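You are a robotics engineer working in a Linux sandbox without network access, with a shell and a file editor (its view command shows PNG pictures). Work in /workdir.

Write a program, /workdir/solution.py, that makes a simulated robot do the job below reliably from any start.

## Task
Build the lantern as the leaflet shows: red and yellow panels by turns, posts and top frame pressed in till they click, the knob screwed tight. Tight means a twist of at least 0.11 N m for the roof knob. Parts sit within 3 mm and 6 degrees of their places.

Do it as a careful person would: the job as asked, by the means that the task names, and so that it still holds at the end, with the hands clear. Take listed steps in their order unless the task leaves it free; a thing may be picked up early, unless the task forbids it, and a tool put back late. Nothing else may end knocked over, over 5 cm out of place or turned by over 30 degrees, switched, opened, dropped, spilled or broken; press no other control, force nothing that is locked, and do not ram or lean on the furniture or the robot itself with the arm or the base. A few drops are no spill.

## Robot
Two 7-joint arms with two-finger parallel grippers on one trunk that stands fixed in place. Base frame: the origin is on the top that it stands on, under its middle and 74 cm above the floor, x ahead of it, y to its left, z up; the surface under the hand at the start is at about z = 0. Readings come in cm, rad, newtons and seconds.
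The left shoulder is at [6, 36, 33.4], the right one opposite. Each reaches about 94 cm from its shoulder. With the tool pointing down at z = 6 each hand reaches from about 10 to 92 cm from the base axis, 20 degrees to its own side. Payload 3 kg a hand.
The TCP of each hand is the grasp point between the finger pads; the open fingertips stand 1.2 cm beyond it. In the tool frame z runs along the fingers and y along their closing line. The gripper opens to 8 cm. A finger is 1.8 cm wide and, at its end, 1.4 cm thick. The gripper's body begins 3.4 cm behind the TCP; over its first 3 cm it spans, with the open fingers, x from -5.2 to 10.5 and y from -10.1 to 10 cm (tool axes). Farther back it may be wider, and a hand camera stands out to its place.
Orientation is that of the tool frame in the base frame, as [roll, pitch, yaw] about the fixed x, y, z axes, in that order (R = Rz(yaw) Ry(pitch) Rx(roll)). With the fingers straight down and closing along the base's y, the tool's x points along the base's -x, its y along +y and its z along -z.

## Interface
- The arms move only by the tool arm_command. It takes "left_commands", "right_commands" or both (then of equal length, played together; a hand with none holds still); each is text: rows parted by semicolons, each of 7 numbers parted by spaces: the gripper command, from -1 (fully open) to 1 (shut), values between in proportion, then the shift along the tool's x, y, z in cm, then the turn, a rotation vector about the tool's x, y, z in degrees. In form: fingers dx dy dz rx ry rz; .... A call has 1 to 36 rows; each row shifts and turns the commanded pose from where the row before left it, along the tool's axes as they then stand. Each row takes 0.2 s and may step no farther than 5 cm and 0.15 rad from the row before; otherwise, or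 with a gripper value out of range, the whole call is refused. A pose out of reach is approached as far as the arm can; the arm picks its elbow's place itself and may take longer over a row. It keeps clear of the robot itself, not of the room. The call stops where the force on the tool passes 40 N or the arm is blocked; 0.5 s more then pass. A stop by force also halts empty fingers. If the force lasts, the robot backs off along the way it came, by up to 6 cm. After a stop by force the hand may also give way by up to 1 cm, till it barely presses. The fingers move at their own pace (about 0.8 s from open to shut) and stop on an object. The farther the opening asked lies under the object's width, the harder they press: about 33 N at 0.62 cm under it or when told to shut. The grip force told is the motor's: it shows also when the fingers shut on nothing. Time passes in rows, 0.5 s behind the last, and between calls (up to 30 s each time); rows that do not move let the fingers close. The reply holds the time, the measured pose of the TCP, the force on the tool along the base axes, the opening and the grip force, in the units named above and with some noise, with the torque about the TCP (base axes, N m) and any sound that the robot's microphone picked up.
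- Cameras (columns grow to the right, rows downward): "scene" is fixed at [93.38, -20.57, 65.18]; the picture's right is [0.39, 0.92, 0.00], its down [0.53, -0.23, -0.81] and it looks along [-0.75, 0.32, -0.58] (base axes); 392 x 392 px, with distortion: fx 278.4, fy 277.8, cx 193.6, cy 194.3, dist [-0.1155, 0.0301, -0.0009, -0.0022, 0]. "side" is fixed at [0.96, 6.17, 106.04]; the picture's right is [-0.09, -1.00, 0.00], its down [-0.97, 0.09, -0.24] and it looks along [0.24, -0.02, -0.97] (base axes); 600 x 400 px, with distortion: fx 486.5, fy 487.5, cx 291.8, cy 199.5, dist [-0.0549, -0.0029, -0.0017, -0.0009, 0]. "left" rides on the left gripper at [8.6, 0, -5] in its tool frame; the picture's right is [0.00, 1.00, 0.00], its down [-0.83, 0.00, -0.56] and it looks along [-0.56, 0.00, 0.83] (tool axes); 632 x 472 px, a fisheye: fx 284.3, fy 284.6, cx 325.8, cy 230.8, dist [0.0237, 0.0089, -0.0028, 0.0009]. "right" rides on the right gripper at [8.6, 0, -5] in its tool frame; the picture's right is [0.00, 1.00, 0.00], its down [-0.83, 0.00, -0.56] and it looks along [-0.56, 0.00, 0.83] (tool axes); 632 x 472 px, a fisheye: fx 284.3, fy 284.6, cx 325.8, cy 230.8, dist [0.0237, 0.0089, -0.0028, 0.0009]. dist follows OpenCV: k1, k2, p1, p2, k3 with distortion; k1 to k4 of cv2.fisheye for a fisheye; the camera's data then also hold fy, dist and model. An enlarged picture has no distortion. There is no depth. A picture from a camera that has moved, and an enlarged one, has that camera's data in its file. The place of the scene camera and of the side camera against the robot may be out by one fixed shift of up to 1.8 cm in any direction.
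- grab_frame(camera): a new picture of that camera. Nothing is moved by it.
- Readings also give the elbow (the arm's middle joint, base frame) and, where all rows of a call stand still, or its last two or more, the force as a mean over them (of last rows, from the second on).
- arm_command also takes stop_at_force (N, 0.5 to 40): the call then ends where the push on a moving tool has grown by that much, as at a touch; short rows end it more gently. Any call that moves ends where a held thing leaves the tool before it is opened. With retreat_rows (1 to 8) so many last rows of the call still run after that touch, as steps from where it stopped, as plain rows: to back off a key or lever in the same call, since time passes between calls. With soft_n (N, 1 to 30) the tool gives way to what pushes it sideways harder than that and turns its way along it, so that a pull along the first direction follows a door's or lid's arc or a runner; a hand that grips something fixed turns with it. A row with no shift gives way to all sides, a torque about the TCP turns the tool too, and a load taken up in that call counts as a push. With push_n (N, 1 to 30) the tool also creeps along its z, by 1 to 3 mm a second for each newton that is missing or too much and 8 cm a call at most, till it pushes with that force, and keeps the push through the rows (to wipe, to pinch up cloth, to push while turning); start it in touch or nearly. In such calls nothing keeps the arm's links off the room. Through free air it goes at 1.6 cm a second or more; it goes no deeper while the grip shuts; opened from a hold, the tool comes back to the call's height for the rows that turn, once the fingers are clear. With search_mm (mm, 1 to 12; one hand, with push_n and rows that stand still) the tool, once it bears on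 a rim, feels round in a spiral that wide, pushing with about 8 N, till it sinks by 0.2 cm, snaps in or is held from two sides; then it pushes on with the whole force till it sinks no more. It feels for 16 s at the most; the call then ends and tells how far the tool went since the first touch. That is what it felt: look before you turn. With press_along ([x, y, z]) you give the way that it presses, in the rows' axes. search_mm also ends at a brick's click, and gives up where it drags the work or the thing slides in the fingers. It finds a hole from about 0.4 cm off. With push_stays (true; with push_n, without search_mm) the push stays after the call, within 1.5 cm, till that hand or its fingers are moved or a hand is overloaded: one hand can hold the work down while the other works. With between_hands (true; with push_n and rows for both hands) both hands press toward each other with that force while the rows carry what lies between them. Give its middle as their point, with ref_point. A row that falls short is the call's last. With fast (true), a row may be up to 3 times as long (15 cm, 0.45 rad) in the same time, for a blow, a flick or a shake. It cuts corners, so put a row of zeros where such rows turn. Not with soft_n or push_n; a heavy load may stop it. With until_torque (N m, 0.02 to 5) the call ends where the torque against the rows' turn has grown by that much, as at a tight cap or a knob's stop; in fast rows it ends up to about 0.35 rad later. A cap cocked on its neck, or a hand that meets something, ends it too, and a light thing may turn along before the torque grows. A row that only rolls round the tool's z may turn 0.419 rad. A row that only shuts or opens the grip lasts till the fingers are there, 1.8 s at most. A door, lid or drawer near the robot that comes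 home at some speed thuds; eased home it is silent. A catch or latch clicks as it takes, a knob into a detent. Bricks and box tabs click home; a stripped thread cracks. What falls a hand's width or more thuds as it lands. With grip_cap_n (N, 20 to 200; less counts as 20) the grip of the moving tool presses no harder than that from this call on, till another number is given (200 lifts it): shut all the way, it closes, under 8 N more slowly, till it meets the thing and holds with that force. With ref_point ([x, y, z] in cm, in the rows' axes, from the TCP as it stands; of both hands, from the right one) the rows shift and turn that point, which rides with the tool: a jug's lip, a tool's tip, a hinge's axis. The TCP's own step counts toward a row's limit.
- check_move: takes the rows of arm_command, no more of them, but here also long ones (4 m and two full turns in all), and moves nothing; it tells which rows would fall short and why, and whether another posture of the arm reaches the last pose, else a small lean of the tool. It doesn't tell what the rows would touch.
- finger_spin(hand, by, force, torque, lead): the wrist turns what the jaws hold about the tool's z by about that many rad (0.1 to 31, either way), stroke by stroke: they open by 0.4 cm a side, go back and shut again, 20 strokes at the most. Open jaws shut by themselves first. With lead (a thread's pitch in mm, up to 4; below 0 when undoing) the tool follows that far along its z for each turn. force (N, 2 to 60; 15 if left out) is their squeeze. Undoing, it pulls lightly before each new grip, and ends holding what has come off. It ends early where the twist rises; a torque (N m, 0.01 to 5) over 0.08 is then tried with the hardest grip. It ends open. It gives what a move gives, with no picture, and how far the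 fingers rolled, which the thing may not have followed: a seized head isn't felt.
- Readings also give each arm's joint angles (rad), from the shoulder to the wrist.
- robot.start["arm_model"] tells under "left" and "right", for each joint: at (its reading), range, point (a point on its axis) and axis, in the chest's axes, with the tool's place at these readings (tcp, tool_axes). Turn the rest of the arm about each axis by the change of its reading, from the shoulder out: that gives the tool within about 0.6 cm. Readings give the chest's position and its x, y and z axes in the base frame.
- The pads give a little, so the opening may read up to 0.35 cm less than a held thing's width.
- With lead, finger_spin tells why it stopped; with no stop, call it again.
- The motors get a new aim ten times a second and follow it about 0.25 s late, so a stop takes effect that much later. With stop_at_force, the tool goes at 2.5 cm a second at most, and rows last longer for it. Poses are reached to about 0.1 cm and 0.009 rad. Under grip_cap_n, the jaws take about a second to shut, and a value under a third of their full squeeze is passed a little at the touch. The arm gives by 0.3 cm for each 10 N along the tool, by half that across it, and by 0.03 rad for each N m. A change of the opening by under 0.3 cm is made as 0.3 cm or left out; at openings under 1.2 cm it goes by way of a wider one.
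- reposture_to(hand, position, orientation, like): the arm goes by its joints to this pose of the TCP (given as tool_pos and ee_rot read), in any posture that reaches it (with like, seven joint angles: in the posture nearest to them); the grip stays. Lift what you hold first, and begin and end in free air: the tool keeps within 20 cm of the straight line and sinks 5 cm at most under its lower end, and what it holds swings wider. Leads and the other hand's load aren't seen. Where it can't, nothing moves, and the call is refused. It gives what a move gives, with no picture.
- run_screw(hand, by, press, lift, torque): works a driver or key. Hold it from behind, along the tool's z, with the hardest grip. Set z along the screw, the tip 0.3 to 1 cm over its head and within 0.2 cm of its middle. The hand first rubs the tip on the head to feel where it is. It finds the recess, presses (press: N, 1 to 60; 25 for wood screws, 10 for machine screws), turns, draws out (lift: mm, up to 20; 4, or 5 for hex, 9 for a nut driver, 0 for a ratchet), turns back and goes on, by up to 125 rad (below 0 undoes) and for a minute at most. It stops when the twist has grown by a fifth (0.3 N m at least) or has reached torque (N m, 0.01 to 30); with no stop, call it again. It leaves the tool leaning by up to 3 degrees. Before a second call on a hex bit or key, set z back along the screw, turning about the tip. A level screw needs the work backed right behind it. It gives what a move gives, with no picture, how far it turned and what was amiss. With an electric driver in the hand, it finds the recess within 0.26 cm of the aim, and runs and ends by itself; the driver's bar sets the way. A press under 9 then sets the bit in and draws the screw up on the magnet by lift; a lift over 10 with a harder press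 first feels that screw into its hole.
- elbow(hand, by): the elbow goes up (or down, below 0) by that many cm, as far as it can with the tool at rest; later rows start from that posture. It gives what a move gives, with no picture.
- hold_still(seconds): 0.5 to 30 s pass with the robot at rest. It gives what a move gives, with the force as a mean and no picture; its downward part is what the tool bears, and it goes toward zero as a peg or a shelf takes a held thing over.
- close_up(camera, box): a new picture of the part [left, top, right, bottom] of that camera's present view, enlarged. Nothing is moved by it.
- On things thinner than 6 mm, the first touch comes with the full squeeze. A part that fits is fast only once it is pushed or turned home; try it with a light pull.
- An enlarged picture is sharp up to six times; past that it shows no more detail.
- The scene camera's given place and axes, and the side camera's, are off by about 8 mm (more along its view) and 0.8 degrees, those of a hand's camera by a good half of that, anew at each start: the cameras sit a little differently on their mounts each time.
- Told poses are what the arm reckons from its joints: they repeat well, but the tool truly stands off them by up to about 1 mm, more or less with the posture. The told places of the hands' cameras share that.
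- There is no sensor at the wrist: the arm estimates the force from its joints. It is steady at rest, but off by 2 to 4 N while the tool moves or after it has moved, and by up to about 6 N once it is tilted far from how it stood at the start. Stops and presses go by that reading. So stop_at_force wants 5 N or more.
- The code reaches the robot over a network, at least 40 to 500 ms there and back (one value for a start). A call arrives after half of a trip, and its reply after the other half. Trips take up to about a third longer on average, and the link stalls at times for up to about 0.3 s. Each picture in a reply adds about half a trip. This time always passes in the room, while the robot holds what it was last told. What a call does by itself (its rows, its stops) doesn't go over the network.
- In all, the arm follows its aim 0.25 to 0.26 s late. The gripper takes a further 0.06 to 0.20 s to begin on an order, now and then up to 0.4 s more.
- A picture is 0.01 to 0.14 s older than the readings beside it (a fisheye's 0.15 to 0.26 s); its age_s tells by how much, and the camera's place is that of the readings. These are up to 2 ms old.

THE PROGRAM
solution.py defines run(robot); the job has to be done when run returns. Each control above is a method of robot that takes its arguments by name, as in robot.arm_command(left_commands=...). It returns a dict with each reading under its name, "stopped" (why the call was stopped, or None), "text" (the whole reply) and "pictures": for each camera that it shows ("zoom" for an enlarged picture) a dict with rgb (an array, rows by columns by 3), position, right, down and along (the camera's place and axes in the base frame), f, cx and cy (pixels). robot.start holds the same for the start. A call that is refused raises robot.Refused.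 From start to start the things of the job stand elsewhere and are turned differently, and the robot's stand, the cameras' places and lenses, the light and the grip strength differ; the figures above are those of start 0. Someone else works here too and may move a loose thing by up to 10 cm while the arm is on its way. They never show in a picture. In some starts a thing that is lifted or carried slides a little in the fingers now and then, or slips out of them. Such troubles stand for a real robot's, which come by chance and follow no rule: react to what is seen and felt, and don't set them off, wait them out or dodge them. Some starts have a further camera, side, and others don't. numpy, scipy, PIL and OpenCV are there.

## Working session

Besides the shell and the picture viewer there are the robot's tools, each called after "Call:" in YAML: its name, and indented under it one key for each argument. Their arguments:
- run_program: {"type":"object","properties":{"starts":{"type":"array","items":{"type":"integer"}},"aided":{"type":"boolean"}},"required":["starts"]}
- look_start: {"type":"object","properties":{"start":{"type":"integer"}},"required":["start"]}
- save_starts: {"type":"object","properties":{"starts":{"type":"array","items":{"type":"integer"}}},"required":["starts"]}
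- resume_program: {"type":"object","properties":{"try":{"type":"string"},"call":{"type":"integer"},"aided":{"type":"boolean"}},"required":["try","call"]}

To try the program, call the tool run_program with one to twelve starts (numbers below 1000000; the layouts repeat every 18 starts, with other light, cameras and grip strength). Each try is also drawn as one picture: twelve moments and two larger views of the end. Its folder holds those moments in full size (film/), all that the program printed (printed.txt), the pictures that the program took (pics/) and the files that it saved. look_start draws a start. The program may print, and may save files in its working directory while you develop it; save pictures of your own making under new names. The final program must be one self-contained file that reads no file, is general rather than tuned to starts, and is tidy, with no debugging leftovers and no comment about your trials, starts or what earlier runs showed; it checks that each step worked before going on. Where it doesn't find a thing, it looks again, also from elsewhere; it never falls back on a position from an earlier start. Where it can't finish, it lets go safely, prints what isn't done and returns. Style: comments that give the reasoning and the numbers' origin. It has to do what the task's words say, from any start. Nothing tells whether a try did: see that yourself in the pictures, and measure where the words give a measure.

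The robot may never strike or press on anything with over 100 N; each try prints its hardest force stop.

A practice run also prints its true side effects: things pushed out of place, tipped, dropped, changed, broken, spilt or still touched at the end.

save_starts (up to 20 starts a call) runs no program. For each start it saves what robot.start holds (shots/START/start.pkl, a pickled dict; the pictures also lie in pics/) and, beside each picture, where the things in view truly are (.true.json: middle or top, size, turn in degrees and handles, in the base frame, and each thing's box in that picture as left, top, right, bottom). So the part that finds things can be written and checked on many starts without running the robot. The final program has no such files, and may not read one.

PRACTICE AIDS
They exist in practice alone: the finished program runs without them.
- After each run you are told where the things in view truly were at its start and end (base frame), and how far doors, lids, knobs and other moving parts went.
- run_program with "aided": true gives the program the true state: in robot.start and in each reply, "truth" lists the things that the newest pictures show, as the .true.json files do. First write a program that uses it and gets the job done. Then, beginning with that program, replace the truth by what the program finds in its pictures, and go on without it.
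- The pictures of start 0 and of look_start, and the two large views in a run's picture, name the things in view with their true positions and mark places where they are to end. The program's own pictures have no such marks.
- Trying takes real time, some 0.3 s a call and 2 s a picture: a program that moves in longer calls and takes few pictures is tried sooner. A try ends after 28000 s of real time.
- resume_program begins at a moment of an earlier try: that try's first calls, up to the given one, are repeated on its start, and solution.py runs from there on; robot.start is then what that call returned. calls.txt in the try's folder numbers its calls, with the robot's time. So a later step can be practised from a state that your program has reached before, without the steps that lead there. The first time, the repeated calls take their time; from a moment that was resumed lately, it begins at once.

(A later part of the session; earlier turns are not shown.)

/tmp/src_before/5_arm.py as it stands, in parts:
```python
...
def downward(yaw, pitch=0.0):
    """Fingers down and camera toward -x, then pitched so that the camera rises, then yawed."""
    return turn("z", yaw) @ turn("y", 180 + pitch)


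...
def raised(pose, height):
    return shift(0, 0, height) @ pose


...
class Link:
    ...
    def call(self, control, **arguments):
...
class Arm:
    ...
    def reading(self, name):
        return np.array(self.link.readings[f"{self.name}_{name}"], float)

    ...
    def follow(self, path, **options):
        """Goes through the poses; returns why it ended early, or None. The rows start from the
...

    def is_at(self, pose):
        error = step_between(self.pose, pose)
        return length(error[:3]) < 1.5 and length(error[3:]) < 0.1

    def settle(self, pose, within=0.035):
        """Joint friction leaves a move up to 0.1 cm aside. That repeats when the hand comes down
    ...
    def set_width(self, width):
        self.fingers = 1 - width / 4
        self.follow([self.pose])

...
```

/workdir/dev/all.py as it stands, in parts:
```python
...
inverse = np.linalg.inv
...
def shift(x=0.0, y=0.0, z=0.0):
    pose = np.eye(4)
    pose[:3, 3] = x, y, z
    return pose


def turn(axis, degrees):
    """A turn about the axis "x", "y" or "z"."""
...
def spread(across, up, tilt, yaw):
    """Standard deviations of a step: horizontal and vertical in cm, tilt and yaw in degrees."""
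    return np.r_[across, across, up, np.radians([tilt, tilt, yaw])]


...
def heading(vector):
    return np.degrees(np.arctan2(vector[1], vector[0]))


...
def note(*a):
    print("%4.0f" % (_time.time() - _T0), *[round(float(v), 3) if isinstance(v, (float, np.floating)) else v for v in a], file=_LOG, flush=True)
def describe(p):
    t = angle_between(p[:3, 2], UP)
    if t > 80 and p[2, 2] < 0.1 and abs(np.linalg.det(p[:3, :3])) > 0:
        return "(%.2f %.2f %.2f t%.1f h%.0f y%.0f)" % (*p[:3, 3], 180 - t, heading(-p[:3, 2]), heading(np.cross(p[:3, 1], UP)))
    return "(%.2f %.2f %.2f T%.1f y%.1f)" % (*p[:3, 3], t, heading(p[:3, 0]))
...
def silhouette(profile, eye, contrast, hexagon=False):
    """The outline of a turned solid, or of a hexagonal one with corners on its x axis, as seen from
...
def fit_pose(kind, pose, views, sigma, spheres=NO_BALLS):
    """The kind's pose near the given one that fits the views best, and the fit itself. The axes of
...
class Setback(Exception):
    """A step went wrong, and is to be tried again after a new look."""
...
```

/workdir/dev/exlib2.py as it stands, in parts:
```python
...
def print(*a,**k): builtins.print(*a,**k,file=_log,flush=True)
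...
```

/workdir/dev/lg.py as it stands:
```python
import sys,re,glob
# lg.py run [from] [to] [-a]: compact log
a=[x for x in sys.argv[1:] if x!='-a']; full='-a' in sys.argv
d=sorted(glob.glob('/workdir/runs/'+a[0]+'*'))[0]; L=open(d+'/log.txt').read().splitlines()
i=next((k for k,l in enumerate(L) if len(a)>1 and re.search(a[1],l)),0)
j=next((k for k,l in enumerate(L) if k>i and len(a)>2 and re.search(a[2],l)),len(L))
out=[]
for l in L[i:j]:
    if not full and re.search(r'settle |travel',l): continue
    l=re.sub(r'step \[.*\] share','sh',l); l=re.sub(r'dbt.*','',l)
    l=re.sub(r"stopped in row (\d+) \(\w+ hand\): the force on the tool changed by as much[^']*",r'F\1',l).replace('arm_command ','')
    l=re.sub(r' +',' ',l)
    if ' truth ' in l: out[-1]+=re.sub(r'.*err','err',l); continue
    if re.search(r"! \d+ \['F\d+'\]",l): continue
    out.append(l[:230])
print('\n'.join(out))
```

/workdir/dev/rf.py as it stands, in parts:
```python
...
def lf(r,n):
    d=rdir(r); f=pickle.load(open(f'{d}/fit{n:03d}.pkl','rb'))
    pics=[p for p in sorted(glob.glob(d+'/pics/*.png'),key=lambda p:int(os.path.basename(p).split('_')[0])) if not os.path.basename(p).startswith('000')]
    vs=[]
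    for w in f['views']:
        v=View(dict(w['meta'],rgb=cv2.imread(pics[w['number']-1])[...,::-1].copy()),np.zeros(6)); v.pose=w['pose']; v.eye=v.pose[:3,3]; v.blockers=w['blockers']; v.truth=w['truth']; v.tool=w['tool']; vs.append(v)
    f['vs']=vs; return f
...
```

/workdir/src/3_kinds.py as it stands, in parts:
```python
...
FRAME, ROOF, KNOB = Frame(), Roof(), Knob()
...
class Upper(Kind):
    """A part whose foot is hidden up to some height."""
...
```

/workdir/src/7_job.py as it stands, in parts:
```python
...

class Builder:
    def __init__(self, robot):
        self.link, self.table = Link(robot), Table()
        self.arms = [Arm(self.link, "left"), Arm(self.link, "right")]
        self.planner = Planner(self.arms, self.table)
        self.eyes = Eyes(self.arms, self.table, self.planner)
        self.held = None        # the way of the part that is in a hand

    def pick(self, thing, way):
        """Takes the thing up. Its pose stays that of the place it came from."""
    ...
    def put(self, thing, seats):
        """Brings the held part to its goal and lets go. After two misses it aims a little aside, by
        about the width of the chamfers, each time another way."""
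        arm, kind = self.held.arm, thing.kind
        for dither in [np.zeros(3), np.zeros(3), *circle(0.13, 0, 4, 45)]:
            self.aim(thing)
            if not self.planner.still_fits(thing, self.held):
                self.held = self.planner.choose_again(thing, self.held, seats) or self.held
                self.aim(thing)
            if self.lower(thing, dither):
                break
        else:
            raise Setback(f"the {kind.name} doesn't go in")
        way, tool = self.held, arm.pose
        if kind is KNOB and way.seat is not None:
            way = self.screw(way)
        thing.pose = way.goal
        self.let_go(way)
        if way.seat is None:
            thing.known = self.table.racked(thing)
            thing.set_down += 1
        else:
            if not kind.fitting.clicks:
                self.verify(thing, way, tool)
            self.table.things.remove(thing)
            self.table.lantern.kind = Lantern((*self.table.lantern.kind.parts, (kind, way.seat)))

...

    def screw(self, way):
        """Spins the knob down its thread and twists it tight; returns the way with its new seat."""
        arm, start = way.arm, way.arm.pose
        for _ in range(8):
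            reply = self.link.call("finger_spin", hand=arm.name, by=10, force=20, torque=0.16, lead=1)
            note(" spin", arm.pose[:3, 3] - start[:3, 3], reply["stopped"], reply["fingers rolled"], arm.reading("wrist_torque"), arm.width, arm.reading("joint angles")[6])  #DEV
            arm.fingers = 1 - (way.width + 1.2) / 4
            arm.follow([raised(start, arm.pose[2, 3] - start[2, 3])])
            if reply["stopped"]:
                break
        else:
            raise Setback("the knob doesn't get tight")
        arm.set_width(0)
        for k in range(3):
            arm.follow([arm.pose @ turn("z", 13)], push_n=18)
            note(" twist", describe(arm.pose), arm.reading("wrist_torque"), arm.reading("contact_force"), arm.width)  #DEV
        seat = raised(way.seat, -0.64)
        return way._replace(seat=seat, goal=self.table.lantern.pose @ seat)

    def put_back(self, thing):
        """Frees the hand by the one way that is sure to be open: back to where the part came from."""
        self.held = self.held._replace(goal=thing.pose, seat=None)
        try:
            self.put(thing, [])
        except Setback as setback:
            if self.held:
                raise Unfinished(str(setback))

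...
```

View /workdir/view/a.png

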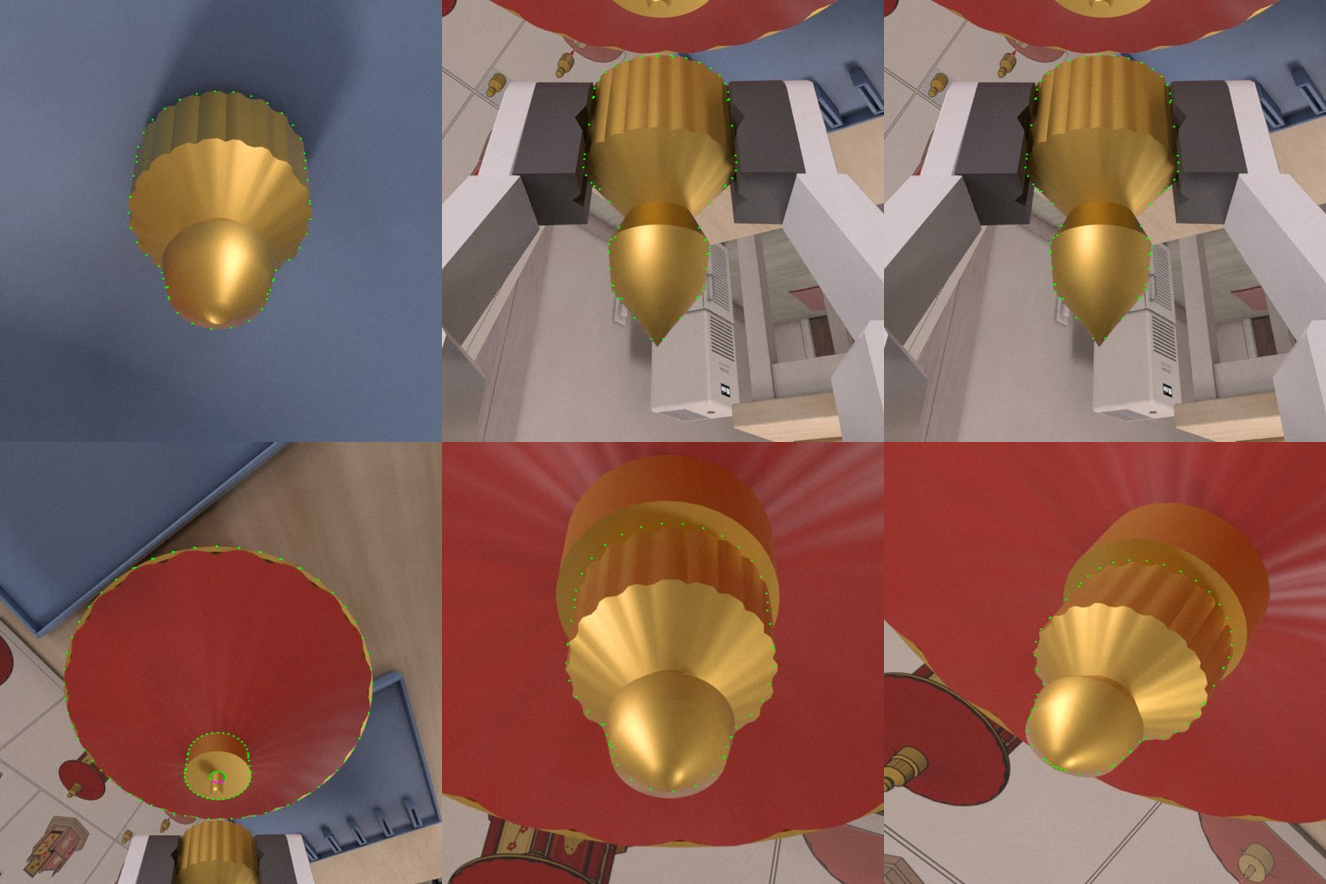

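```bash
cd /workdir; python3 - <<'E'
p='src/7_job.py'; s=open(p).read()
a=s.index("    def screw(self, way):"); b=s.index("    def put_back(self")
s=s[:a]+'''    def screw(self, way):
        """Turns the knob down its thread, stroke by stroke, till two strokes running meet a firm
        twist at once. Returns the way with the knob's new seat.

        The hand pushes down as it turns, or the whole lantern would turn along from 0.15 N m on."""
        arm, turned, firm = way.arm, 0.0, 0
        axis, height = shift(*(arm.pose @ way.hold)[:2, 3]), arm.pose[2, 3]
        while firm < 2:
            if turned > THREAD_TURN + 720:
                raise Setback("the knob doesn't get tight")
            room, local = arm.roll_room(), inverse(axis) @ arm.pose
            stroke = [axis @ turn("z", -angle) @ local for angle in np.arange(0, min(room, 238), 7)]
            stopped = arm.follow(stroke, push_n=10, until_torque=TWIST)
            gained = room - arm.roll_room()
            turned += gained
            firm = firm + 1 if stopped and (gained < 60 or not firm) else 0
            note(" stroke", room, gained, turned, stopped, describe(arm.pose), arm.reading("wrist_torque"), arm.reading("contact_force"), arm.width, [(o["centre"], o["yaw"]) for o in arm.link.readings.get("truth", []) if "base" in o["name"]])  #DEV
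            if firm < 2:
                arm.set_width(way.width + 0.8)
                sunk = THREAD_DEPTH * min(1.0, turned / THREAD_TURN)
                arm.roll(arm.roll_room() - 238)
                arm.settle(axis @ shift(0, 0, height - sunk) @ downward(heading(-arm.pose[:3, 0])), 0.06)
                arm.set_width(0)
        seat = raised(way.seat, -THREAD_DEPTH)
        return way._replace(seat=seat, goal=self.table.lantern.pose @ seat)

'''+s[b:]
s=s.replace('''class Builder:
''','''# The knob sinks 0.64 cm on a thread of 1 mm pitch. It is twisted to twice the 0.11 N m asked for,
# as the wrist's torque is known only to about 0.1 N m.
THREAD_DEPTH, THREAD_TURN, TWIST = 0.64, 2250, 0.22


class Builder:
''')
open(p,'w').write(s)
p='src/5_arm.py'; s=open(p).read()
s=s.replace('''    def is_at(self, pose):''','''    def roll_room(self):
        """How far the wrist can still roll clockwise, in degrees, keeping 40 from its end stop."""
        roll = self.reading("joint angles")[6]
        return np.degrees(roll - self.ROLL[0] if self.side > 0 else self.ROLL[1] - roll) - 40

    def roll(self, degrees):
        """A pure roll may take rows three times as long as other turns."""
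        count = 1 + int(abs(degrees) / 22)
        rows = [f"{self.fingers:.4f} 0 0 0 0 0 {degrees / count:.4f}"] * count
        self.link.call("arm_command", **{f"{self.name}_commands": ";".join(rows)})

    def is_at(self, pose):''')
open(p,'w').write(s)
E
cat > /tmp/a.py <<'E'
exec(open('/workdir/dev/rf.py').read())
ims=[]
for n in (48,49):
    f=lf(29,n); v=f['vs'][0]
    for c in ((-0.5,-0.5,1.0),(0.3,-1.0,0.6),(0.5,-1,0),(0,-1,0),(0.7,-1,0.3)):
      for h in (0,1.2):
        class KK(Knob):
            def outline(s,eye): return silhouette(s.profile,eye,c)
        k=Upper(KK(),h)
        for dz in (0,.5):
            pose,fit=fit_pose(k,raised(f['prior'],dz),[v],spread(.12,.35,1,1),f['spheres'])
            print(n,c,h,dz,describe(pose),'%.2f %d'%(fit.share,fit.count),fit.doubt[:3].round(2))
E
python3 /tmp/a.py
```

```text
48 (-0.5, -0.5, 1.0) 0 0 (38.77 -0.04 18.17 T0.7 y-46.4) 0.37 19 [0.02 0.04 0.08]
48 (-0.5, -0.5, 1.0) 0 0.5 (38.73 -0.12 18.21 T0.5 y-46.4) 0.25 13 [0.03 0.05 0.09]
48 (-0.5, -0.5, 1.0) 1.2 0 (38.72 -0.03 18.18 T0.3 y-46.4) 0.35 11 [0.04 0.08 0.1 ]
48 (-0.5, -0.5, 1.0) 1.2 0.5 (38.67 -0.05 18.27 T0.4 y-46.4) 0.55 17 [0.04 0.07 0.09]
48 (0.3, -1.0, 0.6) 0 0 (38.73 -0.02 18.32 T0.1 y-46.4) 0.43 22 [0.03 0.06 0.07]
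48 (0.3, -1.0, 0.6) 0 0.5 (38.69 -0.04 18.39 T0.3 y-46.4) 0.43 22 [0.03 0.06 0.07]
48 (0.3, -1.0, 0.6) 1.2 0 (38.74 -0.02 18.32 T0.1 y-46.4) 0.68 21 [0.03 0.06 0.08]
48 (0.3, -1.0, 0.6) 1.2 0.5 (38.70 -0.04 18.38 T0.3 y-46.4) 0.74 23 [0.03 0.07 0.08]
48 (0.5, -1, 0) 0 0 (38.76 -0.02 18.29 T0.1 y-46.4) 0.41 21 [0.03 0.07 0.08]
48 (0.5, -1, 0) 0 0.5 (38.73 -0.04 18.35 T0.3 y-46.4) 0.41 21 [0.03 0.07 0.08]
48 (0.5, -1, 0) 1.2 0 (38.76 -0.02 18.29 T0.2 y-46.4) 0.68 21 [0.04 0.07 0.08]
48 (0.5, -1, 0) 1.2 0.5 (38.72 -0.04 18.35 T0.3 y-46.4) 0.68 21 [0.03 0.07 0.08]
48 (0, -1, 0) 0 0 (38.77 -0.02 18.28 T0.2 y-46.4) 0.41 21 [0.03 0.06 0.07]
48 (0, -1, 0) 0 0.5 (38.72 -0.04 18.35 T0.3 y-46.4) 0.43 22 [0.03 0.05 0.07]
48 (0, -1, 0) 1.2 0 (38.76 -0.02 18.29 T0.2 y-46.4) 0.68 21 [0.04 0.07 0.08]
48 (0, -1, 0) 1.2 0.5 (38.73 -0.04 18.34 T0.3 y-46.4) 0.68 21 [0.03 0.07 0.08]
48 (0.7, -1, 0.3) 0 0 (38.74 -0.02 18.32 T0.1 y-46.4) 0.41 21 [0.03 0.06 0.07]
48 (0.7, -1, 0.3) 0 0.5 (38.70 -0.04 18.37 T0.3 y-46.4) 0.47 24 [0.03 0.07 0.08]
48 (0.7, -1, 0.3) 1.2 0 (38.74 -0.02 18.31 T0.1 y-46.4) 0.68 21 [0.03 0.06 0.08]
48 (0.7, -1, 0.3) 1.2 0.5 (38.70 -0.04 18.37 T0.3 y-46.4) 0.74 23 [0.03 0.07 0.08]
49 (-0.5, -0.5, 1.0) 0 0 (38.79 -0.04 18.19 T0.5 y-46.4) 0.43 25 [0.03 0.06 0.07]
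49 (-0.5, -0.5, 1.0) 0 0.5 (38.73 -0.06 18.30 T0.4 y-46.4) 0.43 25 [0.03 0.07 0.08]
49 (-0.5, -0.5, 1.0) 1.2 0 (38.77 -0.04 18.19 T0.5 y-46.4) 0.50 19 [0.05 0.08 0.08]
49 (-0.5, -0.5, 1.0) 1.2 0.5 (38.75 -0.05 18.28 T0.4 y-46.4) 0.50 19 [0.06 0.09 0.1 ]
49 (0.3, -1.0, 0.6) 0 0 (38.72 -0.02 18.29 T0.3 y-46.4) 0.41 24 [0.04 0.07 0.07]
49 (0.3, -1.0, 0.6) 0 0.5 (38.70 -0.03 18.32 T0.3 y-46.4) 0.47 27 [0.03 0.06 0.07]
49 (0.3, -1.0, 0.6) 1.2 0 (38.75 -0.02 18.27 T0.4 y-46.4) 0.63 24 [0.04 0.07 0.08]
49 (0.3, -1.0, 0.6) 1.2 0.5 (38.71 -0.03 18.31 T0.4 y-46.4) 0.63 24 [0.04 0.07 0.08]
49 (0.5, -1, 0) 0 0 (38.75 -0.02 18.30 T0.3 y-46.4) 0.38 22 [0.04 0.06 0.07]
49 (0.5, -1, 0) 0 0.5 (38.68 -0.17 17.86 T0.3 y-46.4) 0.17 9 [0.05 0.08 0.13]
49 (0.5, -1, 0) 1.2 0 (38.77 -0.02 18.29 T0.3 y-46.4) 0.53 20 [0.04 0.08 0.08]
49 (0.5, -1, 0) 1.2 0.5 (38.74 -0.03 18.32 T0.3 y-46.4) 0.50 19 [0.04 0.07 0.08]
49 (0, -1, 0) 0 0 (38.76 -0.02 18.29 T0.3 y-46.4) 0.36 21 [0.04 0.06 0.07]
49 (0, -1, 0) 0 0.5 (38.69 -0.15 17.88 T0.4 y-46.4) 0.15 8 [0.05 0.08 0.1 ]
49 (0, -1, 0) 1.2 0 (38.77 -0.02 18.29 T0.3 y-46.4) 0.53 20 [0.04 0.07 0.08]
49 (0, -1, 0) 1.2 0.5 (38.74 -0.03 18.32 T0.3 y-46.4) 0.50 19 [0.04 0.07 0.08]
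49 (0.7, -1, 0.3) 0 0 (38.74 -0.02 18.29 T0.2 y-46.4) 0.34 20 [0.04 0.07 0.08]
49 (0.7, -1, 0.3) 0 0.5 (38.72 -0.03 18.34 T0.2 y-46.4) 0.36 21 [0.04 0.07 0.07]
49 (0.7, -1, 0.3) 1.2 0 (38.75 -0.02 18.29 T0.3 y-46.4) 0.50 19 [0.05 0.08 0.08]
49 (0.7, -1, 0.3) 1.2 0.5 (38.72 -0.03 18.33 T0.3 y-46.4) 0.53 20 [0.04 0.07 0.08]
```

```bash
cd /workdir; python3 - <<'E'
p='src/7_job.py'; s=open(p).read()
s=s.replace("            if not kind.fitting.clicks:\n                self.verify","            if not kind.fitting.clicks and kind is not KNOB:\n                self.verify")
open(p,'w').write(s)
E
python3 dev/build.py resume 029_start16 626; sed -n 624,628p runs/029_start16/calls.txt
```

```text
1957 lines
624 946.3 s arm_command
625 948.1 s arm_command
626 949.5 s arm_command
627 949.8 s check_move
628 949.9 s check_move
```

Call:
resume_program:
  try: "runs/029_start16"
  call: 626
  aided: true

```text
start 16: the program ran to its end; ended at 1122 s after 178 calls; force stops 1, the hardest at 44 N; side effects: none; picture: runs/030_start16/film.png
truly, at the start (base frame, cm): lantern base middle [39.0, 0.0, 1.2], turned -90.0 degrees; candle holder middle [25.4, -2.7, 1.4], turned -48.0 degrees; battery candle middle [14.7, 24.1, 3.5], turned 100.0 degrees; fish panel middle [26.7, 35.2, 6.1], turned -88.0 degrees; blossom panel middle [35.3, 35.5, 6.1], turned -88.0 degrees; fish panel middle [30.9, 35.3, 6.1], turned -88.0 degrees; blossom panel middle [39.5, 35.6, 6.1], turned -88.0 degrees; fish panel middle [43.7, 35.7, 6.1], turned -88.0 degrees; blossom panel middle [47.7, 35.8, 6.1], turned -88.0 degrees; lantern roof middle [42.0, -21.1, 2.9], turned -91.0 degrees; lantern post middle [27.8, -35.2, 6.7], turned -91.0 degrees; lantern post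 middle [32.0, -35.2, 6.7], turned -91.0 degrees; lantern post middle [36.2, -35.3, 6.7], turned -91.0 degrees; lantern post middle [40.4, -35.4, 6.7], turned -91.0 degrees; lantern post middle [44.6, -35.5, 6.7], turned -91.0 degrees; lantern post middle [48.8, -35.5, 6.7], turned -91.0 degrees
truly, at the end (base frame, cm): lantern base middle [38.9, -0.2, 1.2], turned -91.0 degrees; candle holder middle [38.8, -0.2, 2.6], turned -28.0 degrees; battery candle middle [38.7, -0.1, 5.0], turned -19.0 degrees; fish panel middle [26.7, 35.2, 6.1], turned -88.0 degrees; blossom panel middle [35.3, 35.5, 6.1], turned -88.0 degrees; fish panel middle [41.8, -9.2, 1.6], turned 113.0 degrees; blossom panel middle [36.1, -4.6, 6.7], turned 150.0 degrees; fish panel middle [33.7, -0.2, 6.7], turned -90.0 degrees; blossom panel middle [36.4, 4.4, 6.7], turned 30.0 degrees; lantern roof middle [42.0, -20.4, 2.9], turned -91.0 degrees; lantern post middle [44.1, 2.7, 7.3], turned -15.0 degrees; lantern post middle [38.9, 5.8, 7.3], turned 31.0 degrees; lantern post middle [44.0, -3.3, 7.3], turned 134.0 degrees; lantern post middle [33.7, 2.9, 7.3], turned 149.0 degrees; lantern post middle [38.8, -6.2, 7.3], turned -49.0 degrees; lantern post middle [33.6, -3.1, 7.3], turned 163.0 degrees
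Trying again: the knob doesn't go in.
Stopped the knob doesn't go in
```

```bash
cd /workdir; python3 dev/lg.py 030 | cut -c1-260 | head -70
```

```text
 404 ===== knob (40.00 -27.00 0.75 T10.0 y150.0) 861.0 call 628
 412 inspect knob (27.51 -23.80 1.88 t90.0 h12 y-168) 0.702
 420 inspect knob (27.62 -23.55 1.88 t90.0 h19 y-161) 0.674
 422 fit#1 knob (27.49 -23.47 1.83 t89.8 h30 y-150) sh 0.22 n26 err [-16.16 -3.32 -1.07] tilt 0 yaw -91.0
 422 fit#2 knob (27.49 -23.50 1.79 t90.0 h27 y-153) sh 0.27 n30 err [-16.2 -3.27 -1.11] tilt 0 yaw -91.0
 438 search knob (26.30 -25.09 1.88 t90.0 h-104 y76) 0.653
 446 inspect knob (26.36 -24.33 0.60 T0.0 y-9.5) 0.714
 456 inspect knob (26.73 -24.28 0.60 T0.0 y10.3) 0.726
 457 fit#3 knob (26.53 -24.24 0.62 T0.1 y-6.2) sh 0.26 n21 err [-15.47 -3.14 -0.38] tilt 0 yaw -91.0
 457 fit#4 knob (26.55 -24.13 0.74 T6.9 y-15.7) sh 0.29 n27 err [-15.52 -3.24 -0.27] tilt 0 yaw -91.0
 479 search knob (26.26 -25.19 1.88 t90.0 h-100 y80) 0.663
 486 inspect knob (26.46 -24.27 0.60 T0.0 y-2.9) 0.714
 493 inspect knob (26.68 -24.25 0.60 T0.0 y9.4) 0.757
 494 fit#5 knob (26.52 -24.25 0.62 T0.1 y6.4) sh 0.24 n19 err [-15.48 -3.15 -0.38] tilt 0 yaw -91.0
 494 fit#6 knob (26.43 -24.08 0.72 T9.0 y-0.7) sh 0.37 n33 err [-15.47 -3.26 -0.3 ] tilt 0 yaw -91.0
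 524 search knob (26.57 -24.14 0.60 T0.0 y2.4) 0.656
 539 inspect knob (26.58 -25.19 1.88 t90.0 h-109 y71) 0.68
 546 inspect knob (26.70 -25.24 1.88 t90.0 h-106 y74) 0.722
 547 fit#7 knob (26.69 -25.34 1.89 t90.1 h-96 y84) sh 0.84 n112 err [-15.12 -2.35 -1.01] tilt 0 yaw -91.0
 560 WAY 19.9 right (26.83 -23.90 2.94 t33.2 h60 y-96) -> (40.68 -27.39 2.36 t50.4 h-13 y-15) False 2.55
 565 fit#8 knob (26.42 -25.35 1.91 t90.0 h-95 y85) sh 0.52 n29 err [-15.4 -2.35 -0.99] tilt 0 yaw -91.0
 570 gripped knob 2.5 [-0.016 -0. -0.055]
 580 fit#9 knob hold (39.90 -27.05 3.25 T9.9 y149.9) sh 0.07 n2 err [-2.38 -5.78 2.22] tilt 0 yaw -91.0
 580 fit#10 knob hold (39.72 -27.05 3.52 T9.0 y153.2) sh 0.67 n22 err [-2.58 -5.96 2.49] tilt 0 yaw -91.0
 585 fit#11 knob hold (40.05 -27.03 3.22 T10.0 y150.7) sh 0.59 n20 err [-2.25 -5.78 2.19] tilt 0 yaw -91.0
 585 fit#12 knob hold (39.94 -26.98 3.28 T5.8 y150.6) sh 0.67 n29 err [-2.24 -5.8 2.27] tilt 0 yaw -91.0
 586 touch 2.029 [ 0.063 -0.077] [-0.5 2.1 -1.3]
 590 fit#13 knob hold (39.98 -27.00 3.27 T9.7 y150.1) sh 0.53 n23 err [-2.29 -5.73 2.25] tilt 0 yaw -91.0
 590 fit#14 knob hold (39.97 -27.00 3.25 T9.0 y150.0) sh 0.60 n26 err [-2.29 -5.74 2.23] tilt 0 yaw -91.0
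 594 fit#15 knob hold (39.97 -27.00 3.26 T10.3 y150.2) sh 0.51 n22 err [-2.33 -5.73 2.23] tilt 0 yaw -91.0
 594 fit#16 knob hold (39.96 -27.00 3.24 T9.6 y150.2) sh 0.57 n25 err [-2.32 -5.74 2.21] tilt 0 yaw -91.0
 595 touch 2.089 [-0.05 -0.022] [1.3 1.8 0.1]
 599 fit#17 knob hold (40.03 -26.97 3.27 T9.7 y149.9) sh 0.60 n26 err [-2.25 -5.7 2.24] tilt 0 yaw -91.0
 599 fit#18 knob hold (40.02 -26.96 3.27 T9.3 y149.8) sh 0.58 n25 err [-2.24 -5.7 2.24] tilt 0 yaw -91.0
 602 fit#19 knob hold (39.94 -26.99 3.25 T9.9 y150.1) sh 0.56 n24 err [-2.35 -5.74 2.22] tilt 0 yaw -91.0
 602 fit#20 knob hold (39.91 -26.99 3.24 T8.9 y149.8) sh 0.58 n25 err [-2.34 -5.74 2.22] tilt 0 yaw -91.0
 604 touch 2.08 [-0.034 -0.049] [1. 2.9 1.2]
 609 fit#21 knob hold (39.92 -27.00 3.23 T9.9 y150.1) sh 0.53 n23 err [-2.36 -5.73 2.2 ] tilt 0 yaw -91.0
 609 fit#22 knob hold (39.92 -27.01 3.19 T9.4 y150.4) sh 0.50 n22 err [-2.35 -5.75 2.17] tilt 0 yaw -91.0
 612 fit#23 knob hold (40.07 -27.04 3.32 T10.2 y149.5) sh 0.47 n20 err [-2.22 -5.76 2.29] tilt 0 yaw -91.0
 612 fit#24 knob hold (40.05 -27.03 3.31 T9.5 y149.3) sh 0.60 n25 err [-2.21 -5.76 2.29] tilt 0 yaw -91.0
 615 touch 2.056 [ 0.163 -0.153] [ 1.6 3.1 -0.3]
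 620 fit#25 knob hold (39.97 -26.93 3.21 T10.1 y150.2) sh 0.52 n22 err [-2.32 -5.66 2.18] tilt 0 yaw -91.0
 620 fit#26 knob hold (39.99 -26.93 3.23 T11.5 y150.2) sh 0.66 n23 err [-2.33 -5.64 2.19] tilt 0 yaw -91.0
 624 fit#27 knob hold (40.01 -27.02 3.30 T9.9 y150.1) sh 0.63 n22 err [-2.27 -5.76 2.28] tilt 0 yaw -91.0
 624 fit#28 knob hold (40.00 -27.01 3.30 T9.2 y149.9) sh 0.60 n25 err [-2.27 -5.76 2.28] tilt 0 yaw -91.0
 627 touch 2.005 [ 0.045 -0.047] [1.4 3.1 1.6]
 632 fit#29 knob hold (39.96 -26.86 3.21 T9.8 y150.1) sh 0.57 n20 err [-2.33 -5.6 2.18] tilt 0 yaw -91.0
 632 fit#30 knob hold (39.94 -26.86 3.13 T7.9 y150.3) sh 0.59 n26 err [-2.29 -5.64 2.12] tilt 0 yaw -91.0
 636 fit#31 knob hold (40.02 -27.04 3.30 T9.9 y150.3) sh 0.68 n25 err [-2.25 -5.76 2.27] tilt 0 yaw -91.0
 636 fit#32 knob hold (40.02 -27.04 3.28 T9.4 y150.3) sh 0.63 n27 err [-2.24 -5.77 2.25] tilt 0 yaw -91.0
 638 touch 2.085 [-0.031 0.049] [1.8 3.3 2.3]
 638 SETBACK the knob doesn't go in
 649 fit#33 knob hold (26.29 -25.47 4.46 t89.8 h-95 y85) sh 0.39 n14 err [-15.55 -2.48 1.56] tilt 0 yaw -91.0
 649 fit#34 knob hold (26.28 -25.59 4.48 t90.0 h-95 y85) sh 0.53 n23 err [-15.57 -2.6 1.58] tilt 0 yaw -91.0
 663 fit#35 knob hold (39.88 -27.04 3.38 T19.7 y179.7) sh 0.47 n20 err [-2.76 -5.94 2.27] tilt 0 yaw -91.0
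 663 fit#36 knob hold (39.83 -27.05 3.43 T18.7 y179.7) sh 0.55 n24 err [-2.78 -5.94 2.33] tilt 0 yaw -91.0
 665 touch 1.823 [-0.034 -0.02 ] [0.8 2.6 0.4]
 670 fit#37 knob hold (39.94 -27.02 3.33 T20.2 y-180.0) sh 0.60 n26 err [-2.71 -5.9 2.21] tilt 0 yaw -91.0
 670 fit#38 knob hold (39.95 -27.01 3.32 T20.5 y-179.9) sh 0.60 n26 err [-2.71 -5.91 2.2 ] tilt 0 yaw -91.0
 672 touch 1.813 [-0.024 -0.007] [0.6 1.6 0.4]
 677 fit#39 knob hold (40.00 -27.01 3.35 T20.1 y179.9) sh 0.56 n24 err [-2.66 -5.91 2.23] tilt 0 yaw -91.0
 677 fit#40 knob hold (40.00 -27.01 3.34 T19.9 y179.8) sh 0.58 n25 err [-2.65 -5.91 2.23] tilt 0 yaw -91.0
 679 touch 1.775 [-0.048 -0.087] [0.7 1.7 1.9]
 683 fit#41 knob hold (39.98 -26.99 3.41 T20.2 y179.8) sh 0.58 n25 err [-2.68 -5.9 2.29] tilt 0 yaw -91.0
 683 fit#42 knob hold (39.98 -26.98 3.43 T20.7 y-179.9) sh 0.43 n19 err [-2.7 -5.9 2.31] tilt 0 yaw -91.0
 686 touch 1.809 [ 0.054 -0.021] [-0.1 2.8 -1. ]
 690 fit#43 knob hold (39.97 -27.04 3.36 T19.8 y-179.9) sh 0.58 n25 err [-2.67 -6.04 2.25] tilt 0 yaw -91.0
 690 fit#44 knob hold (39.90 -27.05 3.42 T18.5 y-179.9) sh 0.50 n22 err [-2.7 -6.05 2.32] tilt 0 yaw -91.0
 693 touch 1.725 [0.098 0.083] [-0.1 2.7 0.3]
```

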